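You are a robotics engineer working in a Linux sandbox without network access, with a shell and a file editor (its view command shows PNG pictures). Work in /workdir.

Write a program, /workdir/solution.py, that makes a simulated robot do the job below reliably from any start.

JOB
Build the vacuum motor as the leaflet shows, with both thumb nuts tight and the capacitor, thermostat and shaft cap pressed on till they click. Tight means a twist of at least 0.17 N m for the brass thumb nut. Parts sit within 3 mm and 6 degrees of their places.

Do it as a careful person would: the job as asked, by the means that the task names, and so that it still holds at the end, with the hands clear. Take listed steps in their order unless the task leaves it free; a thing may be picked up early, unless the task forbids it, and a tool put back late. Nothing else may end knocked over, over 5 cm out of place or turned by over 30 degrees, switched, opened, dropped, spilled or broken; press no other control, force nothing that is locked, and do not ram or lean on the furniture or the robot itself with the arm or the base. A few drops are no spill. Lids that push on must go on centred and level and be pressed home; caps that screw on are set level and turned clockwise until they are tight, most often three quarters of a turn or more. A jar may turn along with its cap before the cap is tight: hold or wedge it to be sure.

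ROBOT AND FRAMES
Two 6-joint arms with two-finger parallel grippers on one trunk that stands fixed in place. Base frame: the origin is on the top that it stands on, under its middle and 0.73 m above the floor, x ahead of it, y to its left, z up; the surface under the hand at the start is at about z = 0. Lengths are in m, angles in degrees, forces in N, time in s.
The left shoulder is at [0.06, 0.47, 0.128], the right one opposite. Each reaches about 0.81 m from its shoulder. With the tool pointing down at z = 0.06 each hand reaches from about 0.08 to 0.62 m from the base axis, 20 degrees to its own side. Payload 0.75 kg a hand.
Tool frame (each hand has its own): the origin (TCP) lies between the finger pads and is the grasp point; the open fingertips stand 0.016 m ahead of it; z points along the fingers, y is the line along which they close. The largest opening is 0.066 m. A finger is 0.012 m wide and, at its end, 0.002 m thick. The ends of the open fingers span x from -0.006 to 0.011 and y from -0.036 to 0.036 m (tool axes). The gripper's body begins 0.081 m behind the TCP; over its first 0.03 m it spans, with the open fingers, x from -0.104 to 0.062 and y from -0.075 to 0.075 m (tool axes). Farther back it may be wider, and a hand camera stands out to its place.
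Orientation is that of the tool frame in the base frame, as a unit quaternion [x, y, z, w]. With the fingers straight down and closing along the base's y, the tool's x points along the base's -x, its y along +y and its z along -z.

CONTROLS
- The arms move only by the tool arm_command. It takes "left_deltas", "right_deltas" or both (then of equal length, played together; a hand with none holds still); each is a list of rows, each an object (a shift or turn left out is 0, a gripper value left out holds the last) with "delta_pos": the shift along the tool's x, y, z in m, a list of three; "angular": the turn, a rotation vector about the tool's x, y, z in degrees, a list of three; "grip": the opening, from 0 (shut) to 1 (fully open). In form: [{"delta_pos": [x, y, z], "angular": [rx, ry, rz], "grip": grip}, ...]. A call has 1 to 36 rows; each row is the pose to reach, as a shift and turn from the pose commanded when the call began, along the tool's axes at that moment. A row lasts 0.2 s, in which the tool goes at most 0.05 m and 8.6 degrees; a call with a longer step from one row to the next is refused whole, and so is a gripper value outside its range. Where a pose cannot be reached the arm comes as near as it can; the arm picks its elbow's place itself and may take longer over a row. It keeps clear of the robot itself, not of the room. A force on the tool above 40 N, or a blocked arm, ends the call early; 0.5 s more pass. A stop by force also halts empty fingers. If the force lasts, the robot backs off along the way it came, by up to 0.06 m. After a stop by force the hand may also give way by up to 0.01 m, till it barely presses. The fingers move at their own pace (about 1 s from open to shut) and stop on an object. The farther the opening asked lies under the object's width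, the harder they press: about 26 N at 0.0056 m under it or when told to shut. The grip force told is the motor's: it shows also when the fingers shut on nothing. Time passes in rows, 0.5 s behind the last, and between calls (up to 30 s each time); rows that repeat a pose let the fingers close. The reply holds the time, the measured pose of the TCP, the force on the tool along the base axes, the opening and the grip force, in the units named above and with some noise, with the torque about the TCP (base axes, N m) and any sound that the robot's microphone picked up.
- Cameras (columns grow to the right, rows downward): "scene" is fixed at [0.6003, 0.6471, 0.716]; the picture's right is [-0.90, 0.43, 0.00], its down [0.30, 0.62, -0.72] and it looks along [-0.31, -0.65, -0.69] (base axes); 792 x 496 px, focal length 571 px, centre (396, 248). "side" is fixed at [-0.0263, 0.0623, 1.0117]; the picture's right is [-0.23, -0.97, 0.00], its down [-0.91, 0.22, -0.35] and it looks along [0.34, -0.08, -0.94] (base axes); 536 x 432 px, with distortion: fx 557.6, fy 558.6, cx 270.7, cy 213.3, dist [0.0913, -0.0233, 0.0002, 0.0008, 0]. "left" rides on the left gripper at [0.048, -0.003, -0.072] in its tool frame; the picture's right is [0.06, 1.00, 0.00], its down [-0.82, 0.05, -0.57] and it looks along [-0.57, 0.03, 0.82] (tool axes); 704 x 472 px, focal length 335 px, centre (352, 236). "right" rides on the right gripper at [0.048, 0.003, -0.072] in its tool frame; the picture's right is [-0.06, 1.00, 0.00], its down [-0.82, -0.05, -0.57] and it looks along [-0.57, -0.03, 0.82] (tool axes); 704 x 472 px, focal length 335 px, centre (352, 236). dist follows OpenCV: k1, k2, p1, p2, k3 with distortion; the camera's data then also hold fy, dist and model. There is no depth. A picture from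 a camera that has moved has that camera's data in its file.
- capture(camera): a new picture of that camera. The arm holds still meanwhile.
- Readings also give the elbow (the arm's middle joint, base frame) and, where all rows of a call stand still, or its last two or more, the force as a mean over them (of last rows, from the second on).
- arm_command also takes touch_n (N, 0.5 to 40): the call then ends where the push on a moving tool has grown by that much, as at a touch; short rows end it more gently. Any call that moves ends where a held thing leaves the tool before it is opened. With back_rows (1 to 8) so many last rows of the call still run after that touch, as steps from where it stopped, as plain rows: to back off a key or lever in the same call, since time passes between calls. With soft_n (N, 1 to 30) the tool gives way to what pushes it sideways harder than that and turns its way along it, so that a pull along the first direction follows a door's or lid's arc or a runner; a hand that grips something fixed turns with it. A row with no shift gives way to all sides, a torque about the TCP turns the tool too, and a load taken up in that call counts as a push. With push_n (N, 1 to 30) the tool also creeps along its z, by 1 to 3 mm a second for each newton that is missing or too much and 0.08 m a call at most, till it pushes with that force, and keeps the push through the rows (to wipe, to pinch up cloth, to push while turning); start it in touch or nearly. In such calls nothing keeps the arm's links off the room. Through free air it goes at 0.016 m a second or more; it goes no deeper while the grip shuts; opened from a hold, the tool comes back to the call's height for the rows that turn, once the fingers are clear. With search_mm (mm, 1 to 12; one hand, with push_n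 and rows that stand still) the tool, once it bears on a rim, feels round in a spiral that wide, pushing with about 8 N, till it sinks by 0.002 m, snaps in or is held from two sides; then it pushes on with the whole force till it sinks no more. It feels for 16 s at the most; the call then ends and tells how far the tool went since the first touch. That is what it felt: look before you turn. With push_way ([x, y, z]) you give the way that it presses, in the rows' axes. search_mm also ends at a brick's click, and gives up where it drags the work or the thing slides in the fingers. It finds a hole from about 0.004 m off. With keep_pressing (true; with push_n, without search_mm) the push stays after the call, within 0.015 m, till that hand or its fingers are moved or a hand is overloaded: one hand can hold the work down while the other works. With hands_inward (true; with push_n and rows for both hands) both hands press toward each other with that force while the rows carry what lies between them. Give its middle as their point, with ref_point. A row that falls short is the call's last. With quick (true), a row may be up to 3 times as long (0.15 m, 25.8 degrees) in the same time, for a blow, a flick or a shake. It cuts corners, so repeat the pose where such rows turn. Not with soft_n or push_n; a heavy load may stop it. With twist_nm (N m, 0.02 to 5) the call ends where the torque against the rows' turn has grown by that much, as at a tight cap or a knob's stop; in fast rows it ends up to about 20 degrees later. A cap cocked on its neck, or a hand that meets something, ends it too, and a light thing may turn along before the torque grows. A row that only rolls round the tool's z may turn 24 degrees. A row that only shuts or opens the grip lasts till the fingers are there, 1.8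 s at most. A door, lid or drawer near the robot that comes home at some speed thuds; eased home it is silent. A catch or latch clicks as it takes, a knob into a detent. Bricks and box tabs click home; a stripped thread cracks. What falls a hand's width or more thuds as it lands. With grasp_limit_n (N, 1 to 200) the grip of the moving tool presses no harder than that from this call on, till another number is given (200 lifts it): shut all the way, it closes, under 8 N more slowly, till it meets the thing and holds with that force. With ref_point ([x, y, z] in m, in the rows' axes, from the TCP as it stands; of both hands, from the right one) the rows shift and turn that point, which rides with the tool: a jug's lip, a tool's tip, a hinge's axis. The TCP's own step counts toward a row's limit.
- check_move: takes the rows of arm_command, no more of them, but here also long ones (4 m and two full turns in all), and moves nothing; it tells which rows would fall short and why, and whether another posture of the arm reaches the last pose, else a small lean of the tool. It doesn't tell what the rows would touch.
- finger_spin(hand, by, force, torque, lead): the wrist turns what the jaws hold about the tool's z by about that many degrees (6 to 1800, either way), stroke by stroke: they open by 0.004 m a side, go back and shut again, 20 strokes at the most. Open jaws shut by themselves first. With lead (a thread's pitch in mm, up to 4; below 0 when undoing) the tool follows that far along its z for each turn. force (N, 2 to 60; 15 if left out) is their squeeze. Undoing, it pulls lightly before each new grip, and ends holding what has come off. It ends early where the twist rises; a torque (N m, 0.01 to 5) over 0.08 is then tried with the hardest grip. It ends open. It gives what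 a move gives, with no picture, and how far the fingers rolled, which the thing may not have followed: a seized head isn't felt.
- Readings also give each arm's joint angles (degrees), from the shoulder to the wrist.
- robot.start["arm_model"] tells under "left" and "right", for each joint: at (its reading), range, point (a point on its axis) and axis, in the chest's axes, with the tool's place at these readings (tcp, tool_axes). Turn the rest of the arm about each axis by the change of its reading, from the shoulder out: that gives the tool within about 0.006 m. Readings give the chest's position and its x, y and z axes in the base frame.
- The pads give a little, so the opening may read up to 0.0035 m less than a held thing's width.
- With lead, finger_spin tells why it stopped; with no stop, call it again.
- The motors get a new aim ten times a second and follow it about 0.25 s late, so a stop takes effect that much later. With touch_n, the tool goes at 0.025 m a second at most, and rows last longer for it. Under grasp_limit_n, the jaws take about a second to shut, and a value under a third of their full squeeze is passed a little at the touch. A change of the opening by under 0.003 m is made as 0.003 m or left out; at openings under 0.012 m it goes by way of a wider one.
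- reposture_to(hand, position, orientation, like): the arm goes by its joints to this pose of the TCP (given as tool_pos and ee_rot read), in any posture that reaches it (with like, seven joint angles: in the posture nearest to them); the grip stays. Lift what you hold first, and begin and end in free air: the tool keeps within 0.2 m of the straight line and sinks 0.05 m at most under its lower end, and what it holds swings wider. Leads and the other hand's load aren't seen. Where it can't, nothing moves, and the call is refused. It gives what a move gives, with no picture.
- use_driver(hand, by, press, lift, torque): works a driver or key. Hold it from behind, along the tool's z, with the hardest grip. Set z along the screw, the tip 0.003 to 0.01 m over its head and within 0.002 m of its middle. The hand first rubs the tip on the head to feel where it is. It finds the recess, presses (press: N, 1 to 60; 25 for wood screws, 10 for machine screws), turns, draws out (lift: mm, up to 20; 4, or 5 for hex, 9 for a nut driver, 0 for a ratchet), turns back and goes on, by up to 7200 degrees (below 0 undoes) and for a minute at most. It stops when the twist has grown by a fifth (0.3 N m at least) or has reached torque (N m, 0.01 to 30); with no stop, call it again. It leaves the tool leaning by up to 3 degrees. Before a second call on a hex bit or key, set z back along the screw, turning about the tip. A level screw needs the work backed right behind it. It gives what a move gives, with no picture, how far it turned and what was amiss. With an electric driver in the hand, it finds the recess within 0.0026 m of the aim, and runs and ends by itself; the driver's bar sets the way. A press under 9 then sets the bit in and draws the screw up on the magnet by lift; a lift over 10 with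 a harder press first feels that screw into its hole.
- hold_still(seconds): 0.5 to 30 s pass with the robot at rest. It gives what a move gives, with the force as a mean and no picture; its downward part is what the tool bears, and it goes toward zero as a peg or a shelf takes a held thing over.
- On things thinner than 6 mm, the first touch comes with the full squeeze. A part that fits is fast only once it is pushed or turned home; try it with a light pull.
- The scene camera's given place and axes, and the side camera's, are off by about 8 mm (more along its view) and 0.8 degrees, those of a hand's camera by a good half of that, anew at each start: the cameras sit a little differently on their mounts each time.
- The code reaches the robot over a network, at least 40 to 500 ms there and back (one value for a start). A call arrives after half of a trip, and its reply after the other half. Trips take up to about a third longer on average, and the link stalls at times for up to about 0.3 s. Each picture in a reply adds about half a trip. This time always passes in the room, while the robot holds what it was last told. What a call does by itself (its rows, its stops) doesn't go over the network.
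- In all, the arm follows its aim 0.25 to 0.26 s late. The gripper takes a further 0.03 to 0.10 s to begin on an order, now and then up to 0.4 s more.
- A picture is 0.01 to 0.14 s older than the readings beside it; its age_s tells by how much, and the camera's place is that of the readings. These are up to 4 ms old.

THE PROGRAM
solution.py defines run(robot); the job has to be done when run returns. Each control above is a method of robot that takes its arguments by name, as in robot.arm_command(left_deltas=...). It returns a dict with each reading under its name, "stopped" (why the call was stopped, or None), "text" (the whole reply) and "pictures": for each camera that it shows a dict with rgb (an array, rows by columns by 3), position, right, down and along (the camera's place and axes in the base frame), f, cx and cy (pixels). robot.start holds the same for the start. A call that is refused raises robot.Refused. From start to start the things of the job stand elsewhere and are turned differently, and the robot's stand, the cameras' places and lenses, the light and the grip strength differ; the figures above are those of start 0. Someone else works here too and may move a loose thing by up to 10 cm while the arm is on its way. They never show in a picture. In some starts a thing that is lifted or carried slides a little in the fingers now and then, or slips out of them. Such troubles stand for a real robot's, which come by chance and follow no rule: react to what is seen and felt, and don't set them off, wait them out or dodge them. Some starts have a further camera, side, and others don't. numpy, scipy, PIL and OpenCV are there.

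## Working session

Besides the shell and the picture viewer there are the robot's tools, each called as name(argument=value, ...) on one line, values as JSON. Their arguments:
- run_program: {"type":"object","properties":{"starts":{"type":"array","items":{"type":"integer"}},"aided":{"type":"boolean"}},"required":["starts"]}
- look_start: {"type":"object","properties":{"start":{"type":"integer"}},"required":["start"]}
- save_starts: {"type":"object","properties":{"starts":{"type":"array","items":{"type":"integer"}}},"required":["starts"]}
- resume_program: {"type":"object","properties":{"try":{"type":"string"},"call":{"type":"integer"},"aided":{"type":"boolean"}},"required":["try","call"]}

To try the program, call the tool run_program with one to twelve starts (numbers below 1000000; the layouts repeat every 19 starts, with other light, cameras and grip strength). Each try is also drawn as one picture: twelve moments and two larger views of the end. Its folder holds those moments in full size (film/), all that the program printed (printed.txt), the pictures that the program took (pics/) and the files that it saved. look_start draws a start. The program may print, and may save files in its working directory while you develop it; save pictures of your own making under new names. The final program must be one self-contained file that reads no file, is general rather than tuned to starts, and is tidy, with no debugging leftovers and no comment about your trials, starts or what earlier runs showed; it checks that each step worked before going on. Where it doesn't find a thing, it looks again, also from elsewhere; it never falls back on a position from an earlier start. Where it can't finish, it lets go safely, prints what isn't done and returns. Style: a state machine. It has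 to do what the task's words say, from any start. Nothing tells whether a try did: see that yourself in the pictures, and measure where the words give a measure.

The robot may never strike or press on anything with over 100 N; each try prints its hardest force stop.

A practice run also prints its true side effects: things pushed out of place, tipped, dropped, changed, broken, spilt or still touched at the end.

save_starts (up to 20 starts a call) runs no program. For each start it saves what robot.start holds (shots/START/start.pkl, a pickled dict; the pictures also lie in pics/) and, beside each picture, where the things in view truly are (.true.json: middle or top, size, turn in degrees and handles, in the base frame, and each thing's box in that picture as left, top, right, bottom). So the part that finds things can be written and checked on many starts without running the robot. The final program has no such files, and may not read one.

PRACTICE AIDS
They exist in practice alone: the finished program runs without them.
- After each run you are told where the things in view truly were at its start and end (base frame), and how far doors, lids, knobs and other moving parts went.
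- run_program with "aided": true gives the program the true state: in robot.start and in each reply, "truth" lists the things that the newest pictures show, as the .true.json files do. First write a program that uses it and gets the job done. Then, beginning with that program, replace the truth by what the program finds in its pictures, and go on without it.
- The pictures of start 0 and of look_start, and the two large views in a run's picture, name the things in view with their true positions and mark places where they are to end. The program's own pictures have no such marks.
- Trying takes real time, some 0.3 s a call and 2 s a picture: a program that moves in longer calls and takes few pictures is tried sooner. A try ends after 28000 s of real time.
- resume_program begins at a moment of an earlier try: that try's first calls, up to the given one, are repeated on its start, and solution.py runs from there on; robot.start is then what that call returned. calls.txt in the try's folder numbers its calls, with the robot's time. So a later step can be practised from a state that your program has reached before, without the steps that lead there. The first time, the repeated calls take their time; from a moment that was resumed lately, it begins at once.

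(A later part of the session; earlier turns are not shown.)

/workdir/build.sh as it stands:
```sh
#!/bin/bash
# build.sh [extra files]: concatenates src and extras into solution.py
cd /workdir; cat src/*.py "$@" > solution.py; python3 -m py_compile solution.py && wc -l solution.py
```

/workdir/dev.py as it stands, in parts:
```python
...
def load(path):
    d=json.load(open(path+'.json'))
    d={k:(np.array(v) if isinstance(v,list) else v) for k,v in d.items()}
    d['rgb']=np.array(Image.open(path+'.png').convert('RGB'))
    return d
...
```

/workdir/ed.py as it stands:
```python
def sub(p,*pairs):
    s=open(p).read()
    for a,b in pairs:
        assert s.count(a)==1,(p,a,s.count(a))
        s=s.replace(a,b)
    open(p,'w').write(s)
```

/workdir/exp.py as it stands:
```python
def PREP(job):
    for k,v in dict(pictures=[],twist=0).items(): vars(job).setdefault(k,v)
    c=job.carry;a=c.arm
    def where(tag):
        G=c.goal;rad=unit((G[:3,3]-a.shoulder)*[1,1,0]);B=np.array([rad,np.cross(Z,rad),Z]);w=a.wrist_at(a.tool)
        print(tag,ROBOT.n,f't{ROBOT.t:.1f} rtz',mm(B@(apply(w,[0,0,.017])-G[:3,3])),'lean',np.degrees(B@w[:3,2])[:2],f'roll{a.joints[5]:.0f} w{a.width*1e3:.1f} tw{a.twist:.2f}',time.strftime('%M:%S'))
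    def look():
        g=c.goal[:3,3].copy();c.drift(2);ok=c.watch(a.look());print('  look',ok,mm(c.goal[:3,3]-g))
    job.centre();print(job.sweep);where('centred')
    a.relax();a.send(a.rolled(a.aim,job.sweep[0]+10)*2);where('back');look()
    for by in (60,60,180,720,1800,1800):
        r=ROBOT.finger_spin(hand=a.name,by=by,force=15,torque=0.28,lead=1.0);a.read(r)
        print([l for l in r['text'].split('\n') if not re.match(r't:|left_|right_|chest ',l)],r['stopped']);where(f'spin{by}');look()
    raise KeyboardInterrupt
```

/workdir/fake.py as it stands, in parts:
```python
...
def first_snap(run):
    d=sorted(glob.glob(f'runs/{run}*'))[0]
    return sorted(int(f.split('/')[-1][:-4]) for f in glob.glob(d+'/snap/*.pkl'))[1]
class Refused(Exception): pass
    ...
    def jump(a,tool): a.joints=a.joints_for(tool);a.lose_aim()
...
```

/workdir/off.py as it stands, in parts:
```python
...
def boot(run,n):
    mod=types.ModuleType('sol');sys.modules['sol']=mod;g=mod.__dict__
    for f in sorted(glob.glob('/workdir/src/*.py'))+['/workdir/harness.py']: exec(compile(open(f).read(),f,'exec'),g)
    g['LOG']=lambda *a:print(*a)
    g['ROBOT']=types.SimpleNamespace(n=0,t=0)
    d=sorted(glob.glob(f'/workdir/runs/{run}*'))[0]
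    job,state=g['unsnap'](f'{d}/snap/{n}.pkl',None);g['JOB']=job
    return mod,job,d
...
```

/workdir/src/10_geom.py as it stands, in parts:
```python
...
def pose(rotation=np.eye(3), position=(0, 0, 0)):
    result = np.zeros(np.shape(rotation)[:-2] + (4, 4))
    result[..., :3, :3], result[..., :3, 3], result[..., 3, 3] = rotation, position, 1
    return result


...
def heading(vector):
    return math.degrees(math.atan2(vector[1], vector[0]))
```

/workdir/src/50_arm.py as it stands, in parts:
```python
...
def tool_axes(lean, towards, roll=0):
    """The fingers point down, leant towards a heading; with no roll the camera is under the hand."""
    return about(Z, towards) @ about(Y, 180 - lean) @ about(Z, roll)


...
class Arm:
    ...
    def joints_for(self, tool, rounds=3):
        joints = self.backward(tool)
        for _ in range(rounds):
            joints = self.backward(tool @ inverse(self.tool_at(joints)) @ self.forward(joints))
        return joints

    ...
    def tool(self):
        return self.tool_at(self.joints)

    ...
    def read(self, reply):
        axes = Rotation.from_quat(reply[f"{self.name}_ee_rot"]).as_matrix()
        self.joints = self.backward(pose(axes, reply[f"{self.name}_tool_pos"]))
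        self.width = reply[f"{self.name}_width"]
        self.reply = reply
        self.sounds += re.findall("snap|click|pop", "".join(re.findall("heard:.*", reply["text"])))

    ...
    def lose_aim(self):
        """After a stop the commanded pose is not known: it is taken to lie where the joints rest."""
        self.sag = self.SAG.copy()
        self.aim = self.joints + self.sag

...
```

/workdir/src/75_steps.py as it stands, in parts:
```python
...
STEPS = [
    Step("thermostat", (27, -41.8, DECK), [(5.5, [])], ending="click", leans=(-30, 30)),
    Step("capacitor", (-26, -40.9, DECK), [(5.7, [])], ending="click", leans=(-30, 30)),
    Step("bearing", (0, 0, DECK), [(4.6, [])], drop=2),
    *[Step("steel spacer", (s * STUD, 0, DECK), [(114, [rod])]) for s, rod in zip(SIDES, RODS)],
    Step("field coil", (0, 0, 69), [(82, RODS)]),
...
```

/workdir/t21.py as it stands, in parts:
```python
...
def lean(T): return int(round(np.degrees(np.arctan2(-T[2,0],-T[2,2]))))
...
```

```bash
cd /workdir; cat /tmp/f2.txt /tmp/f3.txt
```

```text
032_start1 2 cpu19 sim312 |T l-90 l-40 l10* |C l40 STUDY views0 views0 [study! there is no way to the part] |C STUDY views0 views0 [study! there is no way to the part] |C STUDY views0 views0 [study! there is no way to the part] |C STUDY views0 views0 [study! there is no way to the part] |C STUDY views0 views0 [study! there is no way to the part]
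032_start0 2 cpu53 sim1168 |T l60 l10* |C l50 l90 <plan 6s> r-45 RRT3:0s r10* |B l30* |S l30* |S l20* |F l10* |A l100 l45* |P l20* |b r0* |b r20 r10* RRT4:1s |n l-70 <plan 8s> l40* |n r10* |E r10* |N r10 l0* sweep109 |N r0* sweep114 |B r10* |f r10* |c r10*
032_start3 2 cpu39 sim1179 |T l-45 l10* |C l50 l-90 l-40 l10* |B l40* |S l30* |S l30* |F l0* |A l50* |P l10* |b l0* |b r10 l0* |n l45* |n r20* |E r40* |N r10 l0* sweep109 |N r140 r60 l0* sweep84 |B l20* |f r45* |c r30*
032_start4 2 cpu33 sim1027 |T l40 r10* |C l-100 <plan 7s> l50 r10* |B r30* |S r30* |S r45* |F l30* |A r50* |P l10 r10* |b r10* |b r0* |n r10* |n r10* r20* |E r10* |N r0* sweep84 |N r0* sweep104 |B r10* |f r10* |c r0*
032_start5 2 cpu35 sim1073 |T l-40 l10* |C l-50 l-50 l10* |B l30* |S l30* |S l30* |F l0* |A l-50* |P l10* |b r10* |b r10 l10* |n l10* |n r10* |E r20* |N r10 l0* RRT4:1s sweep124 |N r0* sweep109 |B l10* |f r20* |c r20*
032_start6 2 cpu25 sim1133 |T l50 l10* |C l45 l-90 l-30* |B l40* |S l30* |S l30* |F l0* |A l100 r40* |P l10* |b l10* |b l30* |n l20* |n l0* |E l10* |N r10 l0* sweep124 |N r10 l0* sweep84 |B l10* |f r30* |c r50 l10*
032_start7 2 cpu27 sim1050 |T l-45 l10* |C l50 l110 l50 l10* |B l40* |S l30* |S l-40* |F l0* |A r50* |P l10* |b l20* |b l10* |n l10* |n r10* |E r20* |N r10 RRT3:1s l0* RRT4:0s sweep114 |N r0* sweep109 |B l10* RRT3:0s |f r20* |c r20*
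032_start8 2 cpu19 sim994 |T l60 l10* |C l50 l10* |B r-30* |S l30* RRT3:0s |S r40* |F l10* |A l-80 l40* |P l20* |b r10* |b r10* |n r20* |n r10* |E r10* |N l0* sweep119 |N r0* sweep124 |B l45* |f r10* |c r10*
032_start9 2 cpu30 sim1159 |T l100 l50 l10* |C l100 l50 l10* |B l40* |S l30* |S l30* |F l0* |A l100 l50* |P l10* |b l0* |b r10 l0* |n l10* |n r20* |E l20* |N l0* sweep114 |N r10 l0* sweep89 |B l10* |f r45* |c r30*
032_start10 2 cpu27 sim1102 |T l60 l10* |C l45 RRT4:1s l10* RRT3:0s |B l40* |S l30* |S l50* |F l0* |A l100 l50* |P l10* |b r20* |b r10 l0* |n l30* |n r10* |E r20* |N r10 l0* sweep114 |N r10 l0* sweep84 |B r20* |f r20* |c r20*
032_start11 2 cpu25 sim1037 |T l45 l10* |C l-50 l-50 l10* |B l-40* |S l30* |S l30* |F l0* |A l100 l50* |P l10* |b r10* |b r30* |n l20* |n r10* |E r20* |N r10 l0* RRT3:0s sweep114 |N r0* sweep124 |B r20* |f r20* |c r20*
032_start12 2 cpu19 sim1001 |T l50 l10* |C l-45 l-30* |B l30* |S l30* |S l40* |F l10* |A l-50* |P l20* |b l10* |b r10* |n r20* |n r10* |E r10* |N r10 l0* sweep119 |N r0* sweep124 |B r20* |f r20* |c r10*
033_start13 1 cpu28 sim1153 |T l90 l-45 l10* |C l40 r10* |B l40* |S l30* |S l30* |F l10* |A l-80 l40* |P l10* |b r10* |b r-20* |n r20* |n r50* |E r20* |N l20 l0* sweep114 |N r140 r50 r0* sweep114 |B l20* |f r20* |c r20*
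033_start2 1 cpu33 sim1028 |T l45 l10* |C l90 l-45 l10* |B l40* RRT4:3s <bring 10s> |S l30* |S l30* |F l0* |A r45* |P l10* |b l0* |b l40* |n l30* |n r20* |E l10* |N l0* sweep119 |N r10 l0* sweep84 |B r30* |f l40* |c l30*
033_start14 1 cpu37 sim1114 |T l50 r10* |C r-50 r10* |B r30* |S l30* |S l30* |F l0* |A l100 l40* |P l10* |b r30* |b r10 l10* |n l30* |n r10* |E r20* |N r10 l0* sweep124 |N STUDY [plan! no grasp was found] |N STUDY [plan! no grasp was found] |N STUDY [plan! no grasp was found] |N STUDY [plan! no grasp was found] |N STUDY [plan! no grasp was found]
033_start15 1 cpu42 sim1049 |T l-90 l-30* |C l50 l-100 l-30* |B r30* |S l20* |S l30* |F l10* |A l100 l45* |P l40* |b r20* |b r10* r10* |n r10* |n r20* |E r10 RRT4:0s l20* RRT3:0s |N STUDY [plan! no grasp was found] |N STUDY [plan! no grasp was found] |N STUDY [plan! no grasp was found] |N STUDY [plan! no grasp was found] |N STUDY [plan! no grasp was found]
033_start16 1 cpu40 sim1043 |T l50 l10* |C l-120 l-45 l10* |B r40* |S l30* |S l30* |F l10* |A l40* |P l10* |b r10 l10* |b r20* |n l10* RRT3:0s |n r20* |E r50* |N STUDY [plan! no grasp was found] |N STUDY [plan! no grasp was found] |N STUDY [plan! no grasp was found] |N STUDY [plan! no grasp was found] |N STUDY [plan! no grasp was found]
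033_start17 1 cpu43 sim1145 |T l60 l10* |C l-90 <plan 7s> l-45 l10* |B l-40* |S l30* |S l20* |F l10* |A l40* |P l20* |b r10* |b STUDY [plan! no grasp was found] |b STUDY [plan! no grasp was found] |b STUDY r-30*(10) |n l20* RRT4:0s |n r10* |E l20* |N r10 l0* sweep119 |N r0* sweep124 |B l20* |f r10* |c r10*
033_start18 1 cpu46 sim1191 |T l-120 r60 l10* |C l-90 <plan 6s> l50 l10* |B l40* RRT4:0s |S l30* |S l30* |F l0* l0* l0* |A l-80 l40* |P l10* |b l20* l30* |b r30 l0* |n l30* |n r20* |E l30* |N r10 l0* sweep109 |N r10 l0* sweep89 |B r30* |f r45* |c r30*
033_start13 3 cpu44 sim1163 |T l90 l-45 l10* |C l40 r10* |B l40* |S l30* |S l30* |F l10* |A l-80 l40* |P l10* |b r10* |b r-20* |n r20* |n r50* |E r20* |N l20 l0* sweep114 |N r140 r50 r0* sweep114 |B l20* |f r20* |c r20*
033_start2 3 cpu53 sim1022 |T l45 l10* |C l90 l-90 l-45 l10* |B l40* RRT4:4s <bring 15s> |S l30* |S l30* |F l0* |A r45* |P l10* |b l0* |b l40* |n l30* |n r20* |E l10* |N l0* sweep124 |N r10 l0* sweep84 |B r30* |f l40* |c l30*
033_start14 3 cpu40 sim1116 |T l50 r10* |C r-50 r10* |B r30* |S l30* |S l30* |F l0* |A l100 l40* |P l10* |b r30* |b r10 l10* |n l30* |n r10* |E r20* |N r10 l0* sweep114 |N STUDY [plan! no grasp was found] |N STUDY [plan! no grasp was found] |N STUDY [plan! no grasp was found] |N STUDY [plan! no grasp was found] |N STUDY [plan! no grasp was found]
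033_start15 3 cpu43 sim1052 |T l-90 l-90 l-30* |C l50 l-100 l-30* |B r30* |S l20* |S l30* |F l10* |A l100 l45* |P l40* |b r20* |b r10* |n r10* |n r20* |E r10 RRT4:0s l20* RRT4:0s |N STUDY [plan! no grasp was found] |N STUDY [plan! no grasp was found] |N STUDY [plan! no grasp was found] |N STUDY [plan! no grasp was found] |N STUDY [plan! no grasp was found]
033_start16 3 cpu47 sim1034 |T l50 l10* |C l-120 STUDY views1 views1 [plan! no grasp was found] |C STUDY views1 views1 [plan! no grasp was found] |C STUDY views1 views1 [plan! no grasp was found] |C STUDY views1 views1 [plan! no grasp was found] |C STUDY views1 views1 l60 l10* |B r40* |S l30* |S l30* |F l10* |A l40* |P l10* |b r10 l10* RRT3:0s |b r20* |n l10* RRT3:0s |n r20* |E r50* |N STUDY [plan! no grasp was found]
033_start17 3 cpu38 sim806 |T l60 l10* |C l-90 <plan 8s> l-45 l10* |B l-40* |S l30* |S l20* |F l10* |A l40* |P l20* |b r10* |b STUDY [plan! no grasp was found] |b STUDY [plan! no grasp was found] |b STUDY [plan! no grasp was found] |b STUDY [plan! no grasp was found] |b STUDY [plan! no grasp was found]
033_start18 3 cpu49 sim1175 |T l-120 r60 r60 l10* |C l-90 <plan 7s> l50 l10* |B l40* RRT4:0s |S l30* |S l30* |F l0* |A l-80 l40* |P l10* |b l20* |b r30 l0* |n l30* |n r20* |E l30* |N r10 l0* sweep109 |N r10 l0* sweep84 |B r30* RRT3:0s |f r45* |c r30*
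032_start1 3 cpu42 sim840 |T l-90 l-40 l10* |C l40 l10* |B r-30* |S l-45* |S l20* |F l10* |A l-50* |P l10* |b r0* |b STUDY [plan! no grasp was found] |b STUDY [plan! no grasp was found] |b STUDY [plan! no grasp was found] |b STUDY [plan! no grasp was found] |b STUDY [plan! no grasp was found]
032_start0 3 cpu42 sim1118 |T l60 l10* |C l50 l10* |B l30* |S l30* |S l20* |F l10* |A l100 l45* |P l20* |b r0* |b r20 r10* RRT4:0s |n l-70 <plan 7s> l40* |n r10* |E r10* |N r10 l0* sweep104 |N r0* sweep114 |B r10* |f r10* |c r10*
032_start4 3 cpu39 sim1034 |T l40 r10* |C l-100 <plan 6s> l-45 l10* |B r30* |S r30* |S r45* |F l30* |A r50* |P l10 r10* |b r10* |b r0* |n r10* |n r10* |E r10* |N r0* RRT3:0s <bring 6s> sweep94 |N r0* sweep109 |B r10* |f r10* |c r0*
032_start3 3 cpu46 sim1175 |T l-45 l10* |C l50 l-90 <plan 8s> l-40 l10* |B l40* |S l30* |S l30* |F l0* |A l50* |P l10* |b l0* |b r10 l0* |n l45* |n r20* |E r40* |N r10 l0* sweep109 |N r140 r60 l0* sweep84 |B l20* |f r45* |c r30*
032_start6 3 cpu36 sim1121 |T l50 l10* |C l45 l10* |B l40* |S l30* |S l30* |F l0* |A l100 r40* |P l10* |b l10* |b l30* |n l20* |n l0* |E l10* |N r10 l0* sweep129 |N r10 l0* sweep79 |B l10* |f r30* |c r50 l10*
032_start5 3 cpu43 sim1092 |T l-40 l10* |C l-50 r-50 RRT4:4s r10* |B l30* |S l30* |S l30* |F l0* |A l-50* |P l10* |b r10* r10* |b r10 l10* |n l10* |n r10* |E r20* |N r10 l0* RRT3:1s sweep119 |N r0* sweep109 |B l10* |f r20* |c r20*
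032_start8 3 cpu30 sim1006 |T l60 l10* |C l50 l10* |B r-30* |S l30* |S r40* |F l10* |A l-80 l40* |P l20* |b r10* |b r10* |n r20* |n r10* |E r10* |N l0* sweep114 |N r0* sweep119 |B l45* l45* |f r10* |c r10*
032_start7 3 cpu33 sim1005 |T l-45 l10* |C l50 l10* |B l40* |S l30* |S l-40* |F l0* |A r50* |P l10* |b l20* |b l10* |n l10* |n r10* |E r20* |N r10 RRT3:1s l0* RRT3:1s sweep114 |N r0* sweep109 |B l10* |f r20* |c r20*
032_start10 3 cpu42 sim1101 |T l60 l10* |C l45 RRT4:1s l10* RRT3:0s |B l40* |S l30* |S l50* |F l0* |A l100 l50* |P l10* |b r20* |b r10 l0* |n l30* |n r10* |E r20* |N r10 l0* sweep114 |N r10 l0* sweep84 |B r20* |f r20* |c r20*
032_start9 3 cpu49 sim1160 |T l100 l50 l10* |C l100 l50 l10* |B l40* RRT4:3s <bring 7s> |S l30* |S l30* |F l0* |A l100 l50* |P l10* |b l0* |b r10 l0* |n l10* |n r20* |E l20* l20* |N l0* sweep114 |N r10 l0* sweep84 |B l10* |f r45* |c r30*
032_start11 3 cpu34 sim1034 |T l45 l10* |C l-50 l-50 l10* |B l-40* |S l30* |S l30* |F l0* |A l100 l50* |P l10* |b r10* |b r30* r30* |n l20* |n r10* |E r20* |N r10 l0* RRT4:0s sweep114 |N r0* sweep119 |B r20* |f r20* |c r20*
032_start12 3 cpu30 sim1007 |T l50 l10* |C l-45 l10* |B l30* |S l30* |S l40* |F l10* |A l-50* |P l20* |b l10* |b r10* |n r20* |n r10* |E r10* |N r10 l0* sweep114 |N r0* sweep124 |B r20* |f r20* |c r10*
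```

```bash
cd /workdir && cat > t44.py <<'E'
from fake import *
for run in ['032_start%d'%k for k in (0,3,4,6,8,9,10)]+['033_start%d'%k for k in (2,14,15,16,17,18)]:
    m,job,d=boot(run,first_snap(run));o=[]
    for st in m.STEPS[13:15]:
        F=job.scene.housing@st.place
        a=min(job.arms,key=lambda a:np.linalg.norm(F[:3,3]-a.shoulder));h=m.heading(F[:3,3]-a.shoulder)
        def el(lean,up):
            ax=m.tool_axes(lean,h);T=m.pose(ax,F[:3,3]+m.Z*(.012+up)-ax@m.TIP);q=a.joints_for(T);return q[2]
        o.append(f"{a.name[0]} d{np.linalg.norm((F[:3,3]-a.shoulder)[:2])*1e3:.0f} elbow@6 {el(0,.006):.0f} @31 {el(0,.031):.0f} lean@6 {next(l for l in range(30) if el(l,.006)>27)} @31 {next(l for l in range(30) if el(l,.031)>27)}")
    print(run,job.scene.place.round(),*o,sep=' | ')
print(a.lengths,a.bend,a.shoulder);
import pickle;print(pickle.load(open('shots/0/start.pkl','rb'))['arm_model']['left']['range'])
E
python3 t44.py; python3 - <<'E'
from ed import sub
sub('/workdir/exp.py',("job.sweep[0]+10)","np.mean(job.sweep)-30)"),("for by in (60,60,180,720,1800,1800):","for by in (600,1200,600,300):"),
("    raise KeyboardInterrupt","""        if r['stopped'] or 'twist' in r['text']: break
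        a.jump(pose(a.tool[:3,:3],a.tool[:3,3])) if 0 else None
        a.lose_aim();a.read(ROBOT.arm_command(**{a.name+'_deltas':[{'angular':[0,0,-20*k]} for k in (1,2,3,3)]}));where('back')
    raise KeyboardInterrupt"""))
E
./build.sh harness.py exp.py
```

```text
032_start0 | [318. -12. -90.] | l d513 elbow@6 45 @31 36 lean@6 0 @31 0 | r d493 elbow@6 55 @31 48 lean@6 0 @31 0
032_start3 | [322.  92. -90.] | l d429 elbow@6 78 @31 73 lean@6 0 @31 0 | l d492 elbow@6 56 @31 49 lean@6 0 @31 0
032_start4 | [321. -73. -89.] | r d507 elbow@6 49 @31 41 lean@6 0 @31 0 | r d444 elbow@6 73 @31 68 lean@6 0 @31 0
032_start6 | [271.  93. -90.] | l d399 elbow@6 85 @31 81 lean@6 0 @31 0 | l d465 elbow@6 66 @31 60 lean@6 0 @31 0
032_start8 | [318. -11. -90.] | l d513 elbow@6 45 @31 36 lean@6 0 @31 0 | r d494 elbow@6 55 @31 48 lean@6 0 @31 0
032_start9 | [320.  94. -90.] | l d426 elbow@6 78 @31 74 lean@6 0 @31 0 | l d489 elbow@6 57 @31 50 lean@6 0 @31 0
032_start10 | [292.  52. -89.] | l d445 elbow@6 73 @31 68 lean@6 0 @31 0 | l d512 elbow@6 46 @31 38 lean@6 0 @31 0
033_start2 | [317.  84. -90.] | l d433 elbow@6 76 @31 71 lean@6 0 @31 0 | l d496 elbow@6 53 @31 46 lean@6 0 @31 0
033_start14 | [320.  35. -90.] | l d475 elbow@6 63 @31 57 lean@6 0 @31 0 | r d534 elbow@6 29 @31 11 lean@6 0 @31 3
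033_start15 | [343.  -7. 140.] | r d538 elbow@6 24 @31 11 lean@6 1 @31 5 | l d519 elbow@6 42 @31 32 lean@6 0 @31 0
033_start16 | [ 373.   54. -177.] | l d542 elbow@6 16 @31 11 lean@6 2 @31 5 | l d500 elbow@6 52 @31 45 lean@6 0 @31 0
033_start17 | [319.  -7. -90.] | l d510 elbow@6 47 @31 39 lean@6 0 @31 0 | r d497 elbow@6 54 @31 47 lean@6 0 @31 0
033_start18 | [317.  87. -91.] | l d430 elbow@6 77 @31 73 lean@6 0 @31 0 | l d493 elbow@6 55 @31 49 lean@6 0 @31 0
[0.3 0.3 0.2] 11.217056280902021 [0.1 0.5 0.1]
[[-175.0, 175.0], [-104.0, 70.0], [0.0, 0.0], [2.0, 178.0], [-175.0, 175.0], [-105.0, 126.0], [-175.0, 175.0]]
2416 solution.py
```

resume_program(try="029_start2", call=630)

```text
start 2: the program ran to its end; ended at 1447 s after 8 calls; force stops 0; side effects: mo nut is still touched; picture: runs/035_start2/film.png
truly, at the start (base frame, m): motor housing middle [0.318, 0.085, 0.092], turned -90.0 degrees; ball bearing middle [0.28, 0.214, 0.018], turned -18.0 degrees; ball bearing middle [0.374, -0.283, 0.018], turned 163.0 degrees; long steel spacer middle [0.175, 0.339, 0.016], turned -57.0 degrees; short nylon spacer middle [0.258, -0.179, 0.022], turned 114.0 degrees; long steel spacer middle [0.233, 0.31, 0.028], turned 87.0 degrees; short nylon spacer middle [0.398, -0.225, 0.022], turned 7.0 degrees; field coil middle [0.365, 0.412, 0.03], turned -96.0 degrees; armature middle [0.359, -0.046, 0.031], turned -71.0 degrees; brush plate middle [0.458, 0.3, 0.029], turned -90.0 degrees; carbon brush middle [0.345, 0.279, 0.021], turned -30.0 degrees; carbon brush middle [0.428, -0.134, 0.021], turned -139.0 degrees; end bracket middle [0.471, 0.138, 0.019], turned -107.0 degrees; cooling fan middle [0.331, -0.159, 0.024], turned 30.0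 degrees; brass thumb nut middle [0.225, -0.065, 0.023], turned -51.0 degrees; brass thumb nut middle [0.484, -0.182, 0.023], turned 90.0 degrees
truly, at the end (base frame, m): motor housing middle [0.318, 0.086, 0.092], turned -91.0 degrees; ball bearing middle [0.318, 0.086, 0.062], turned 163.0 degrees; ball bearing middle [0.374, -0.283, 0.018], turned 163.0 degrees; long steel spacer middle [0.318, 0.048, 0.072], turned 50.0 degrees; long steel spacer middle [0.319, 0.124, 0.072], turned 74.0 degrees; short nylon spacer middle [0.317, 0.048, 0.142], turned 44.0 degrees; field coil middle [0.318, 0.087, 0.099], turned -92.0 degrees; armature middle [0.318, 0.087, 0.124], turned 153.0 degrees; brush plate middle [0.318, 0.087, 0.127], turned -91.0 degrees; carbon brush middle [0.286, 0.087, 0.142], turned 89.0 degrees; carbon brush middle [0.35, 0.087, 0.142], turned -91.0 degrees; end bracket middle [0.318, 0.086, 0.159], turned -91.0 degrees; cooling fan middle [0.331, -0.159, 0.024], turned 30.0 degrees; brass thumb nut middle [0.319, 0.124, 0.169], turned -59.0 degrees; brass thumb nut middle [0.317, 0.048, 0.174], turned -55.0 degrees; red shaft cap middle [0.224, -0.195, 0.02], turned -19.0 degrees
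[np.float64(-16.318640620768498), np.float64(77.68135937923151)]
centred 633 t1393.1 rtz [-0.1  0.5  1.6] lean [-0.4  0.1] roll1 w28.4 tw-0.04 21:09
back 635 t1395.7 rtz [-0.3  0.4  1.9] lean [-0.5  0.2] roll1 w28.4 tw-0.05 21:10
  look True [ 0.  -0.3 -0.5]
['fingers rolled: 213.0', 'strokes: 6', 'stopped: the arm has no room for the strokes'] the arm has no room for the strokes
spin600 637 t1446.4 rtz [-1.1  1.   4.1] lean [-0.5  0.4] roll156 w20.8 tw0.02 22:21
  look True [0.4 0.6 0. ]
calls 638 t 1446.4
```

look_start(start=16)

```text
t: 0.0
left_tool_pos: [0.3423, 0.0829, 0.2401]
left_ee_rot: [0.004, 1.0, 0.006, -0.004]
left_contact_force: [-0.8, 1.3, -1.4]
left_moment: [-0.04, -0.02, -0.02]
left_width: 0.066
left_finger_force: 0.0
left_joint angles: [53.9, 27.5, 0.0, 48.4, 0.0, 105.0, 53.4]
left_elbow: [0.1728, 0.3159, 0.367]
right_tool_pos: [0.3154, -0.1578, 0.2409]
right_ee_rot: [-0.003, 1.0, -0.007, -0.005]
right_contact_force: [0.2, -0.5, 0.0]
right_moment: [0.03, -0.03, 0.0]
right_width: 0.066
right_finger_force: 0.1
right_joint angles: [50.8, 9.4, 0.0, 75.5, 0.0, 96.0, 50.4]
right_elbow: [0.1282, -0.386, 0.414]
chest position: [-0.0001, 0.0, 0.128]
chest axes: [[1.0, 0.0, 0.0], [0.0, 1.0, 0.0], [0.0, 0.0, 1.0]]
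pictures: runs/036_start16/pics/000_scene.png, runs/036_start16/pics/000_right.png, runs/036_start16/pics/000_left.png, runs/036_start16/pics/000_side.png
```

```bash
cd /workdir && ls && wc -l src/* && cat build.sh && cat exp.py
```

```text
__pycache__
an1.py
build.sh
cal1.pkl
col.pkl
crop.py
dbg
dbg.py
dev.py
ed.py
exp.py
fake.py
ff.sh
harness.py
kin.py
lg.sh
meas.py
mfit.py
mon.txt
obs.pkl
off.py
p1.py
p2.py
p3.py
p4.py
pics
plot.py
resume.txt
runs
shots
sm.sh
solution.py
src
src_bak_028
src_bak_030
src_bak_032
start0
t1.py
t10.py
t11.py
t12.py
t13.py
t14.py
t15.py
t16.py
t17.py
t18.py
t19.py
t2.py
t20.py
t21.py
t22.py
t23.py
t24.py
t25.py
t26.py
t27.py
t28.py
t29.py
t3.py
t30.py
t31.py
t32.py
t33.py
t34.py
t35.py
t4.py
t40.py
t41.py
t42.py
t43.py
t44.py
t5.py
t6.py
t7.py
t8.py
t9.py
v
why.py
    89 src/10_geom.py
   226 src/20_shape.py
    65 src/30_parts.py
    67 src/35_kinds.py
   219 src/40_see.py
   288 src/50_arm.py
   201 src/60_scene.py
   327 src/65_spot.py
   155 src/70_plan.py
    42 src/75_steps.py
   150 src/80_track.py
   429 src/90_job.py
  2258 total
#!/bin/bash
# build.sh [extra files]: concatenates src and extras into solution.py
cd /workdir; cat src/*.py "$@" > solution.py; python3 -m py_compile solution.py && wc -l solution.py
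def PREP(job):
    for k,v in dict(pictures=[],twist=0).items(): vars(job).setdefault(k,v)
    c=job.carry;a=c.arm
    def where(tag):
        G=c.goal;rad=unit((G[:3,3]-a.shoulder)*[1,1,0]);B=np.array([rad,np.cross(Z,rad),Z]);w=a.wrist_at(a.tool)
        print(tag,ROBOT.n,f't{ROBOT.t:.1f} rtz',mm(B@(apply(w,[0,0,.017])-G[:3,3])),'lean',np.degrees(B@w[:3,2])[:2],f'roll{a.joints[5]:.0f} w{a.width*1e3:.1f} tw{a.twist:.2f}',time.strftime('%M:%S'))
    def look():
        g=c.goal[:3,3].copy();c.drift(2);ok=c.watch(a.look());print('  look',ok,mm(c.goal[:3,3]-g))
    job.centre();print(job.sweep);where('centred')
    a.relax();a.send(a.rolled(a.aim,np.mean(job.sweep)-30)*2);where('back');look()
    for by in (600,1200,600,300):
        r=ROBOT.finger_spin(hand=a.name,by=by,force=15,torque=0.28,lead=1.0);a.read(r)
        print([l for l in r['text'].split('\n') if not re.match(r't:|left_|right_|chest ',l)],r['stopped']);where(f'spin{by}');look()
        if r['stopped'] or 'twist' in r['text']: break
        a.jump(pose(a.tool[:3,:3],a.tool[:3,3])) if 0 else None
        a.lose_aim();a.read(ROBOT.arm_command(**{a.name+'_deltas':[{'angular':[0,0,-20*k]} for k in (1,2,3,3)]}));where('back')
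    raise KeyboardInterrupt
```

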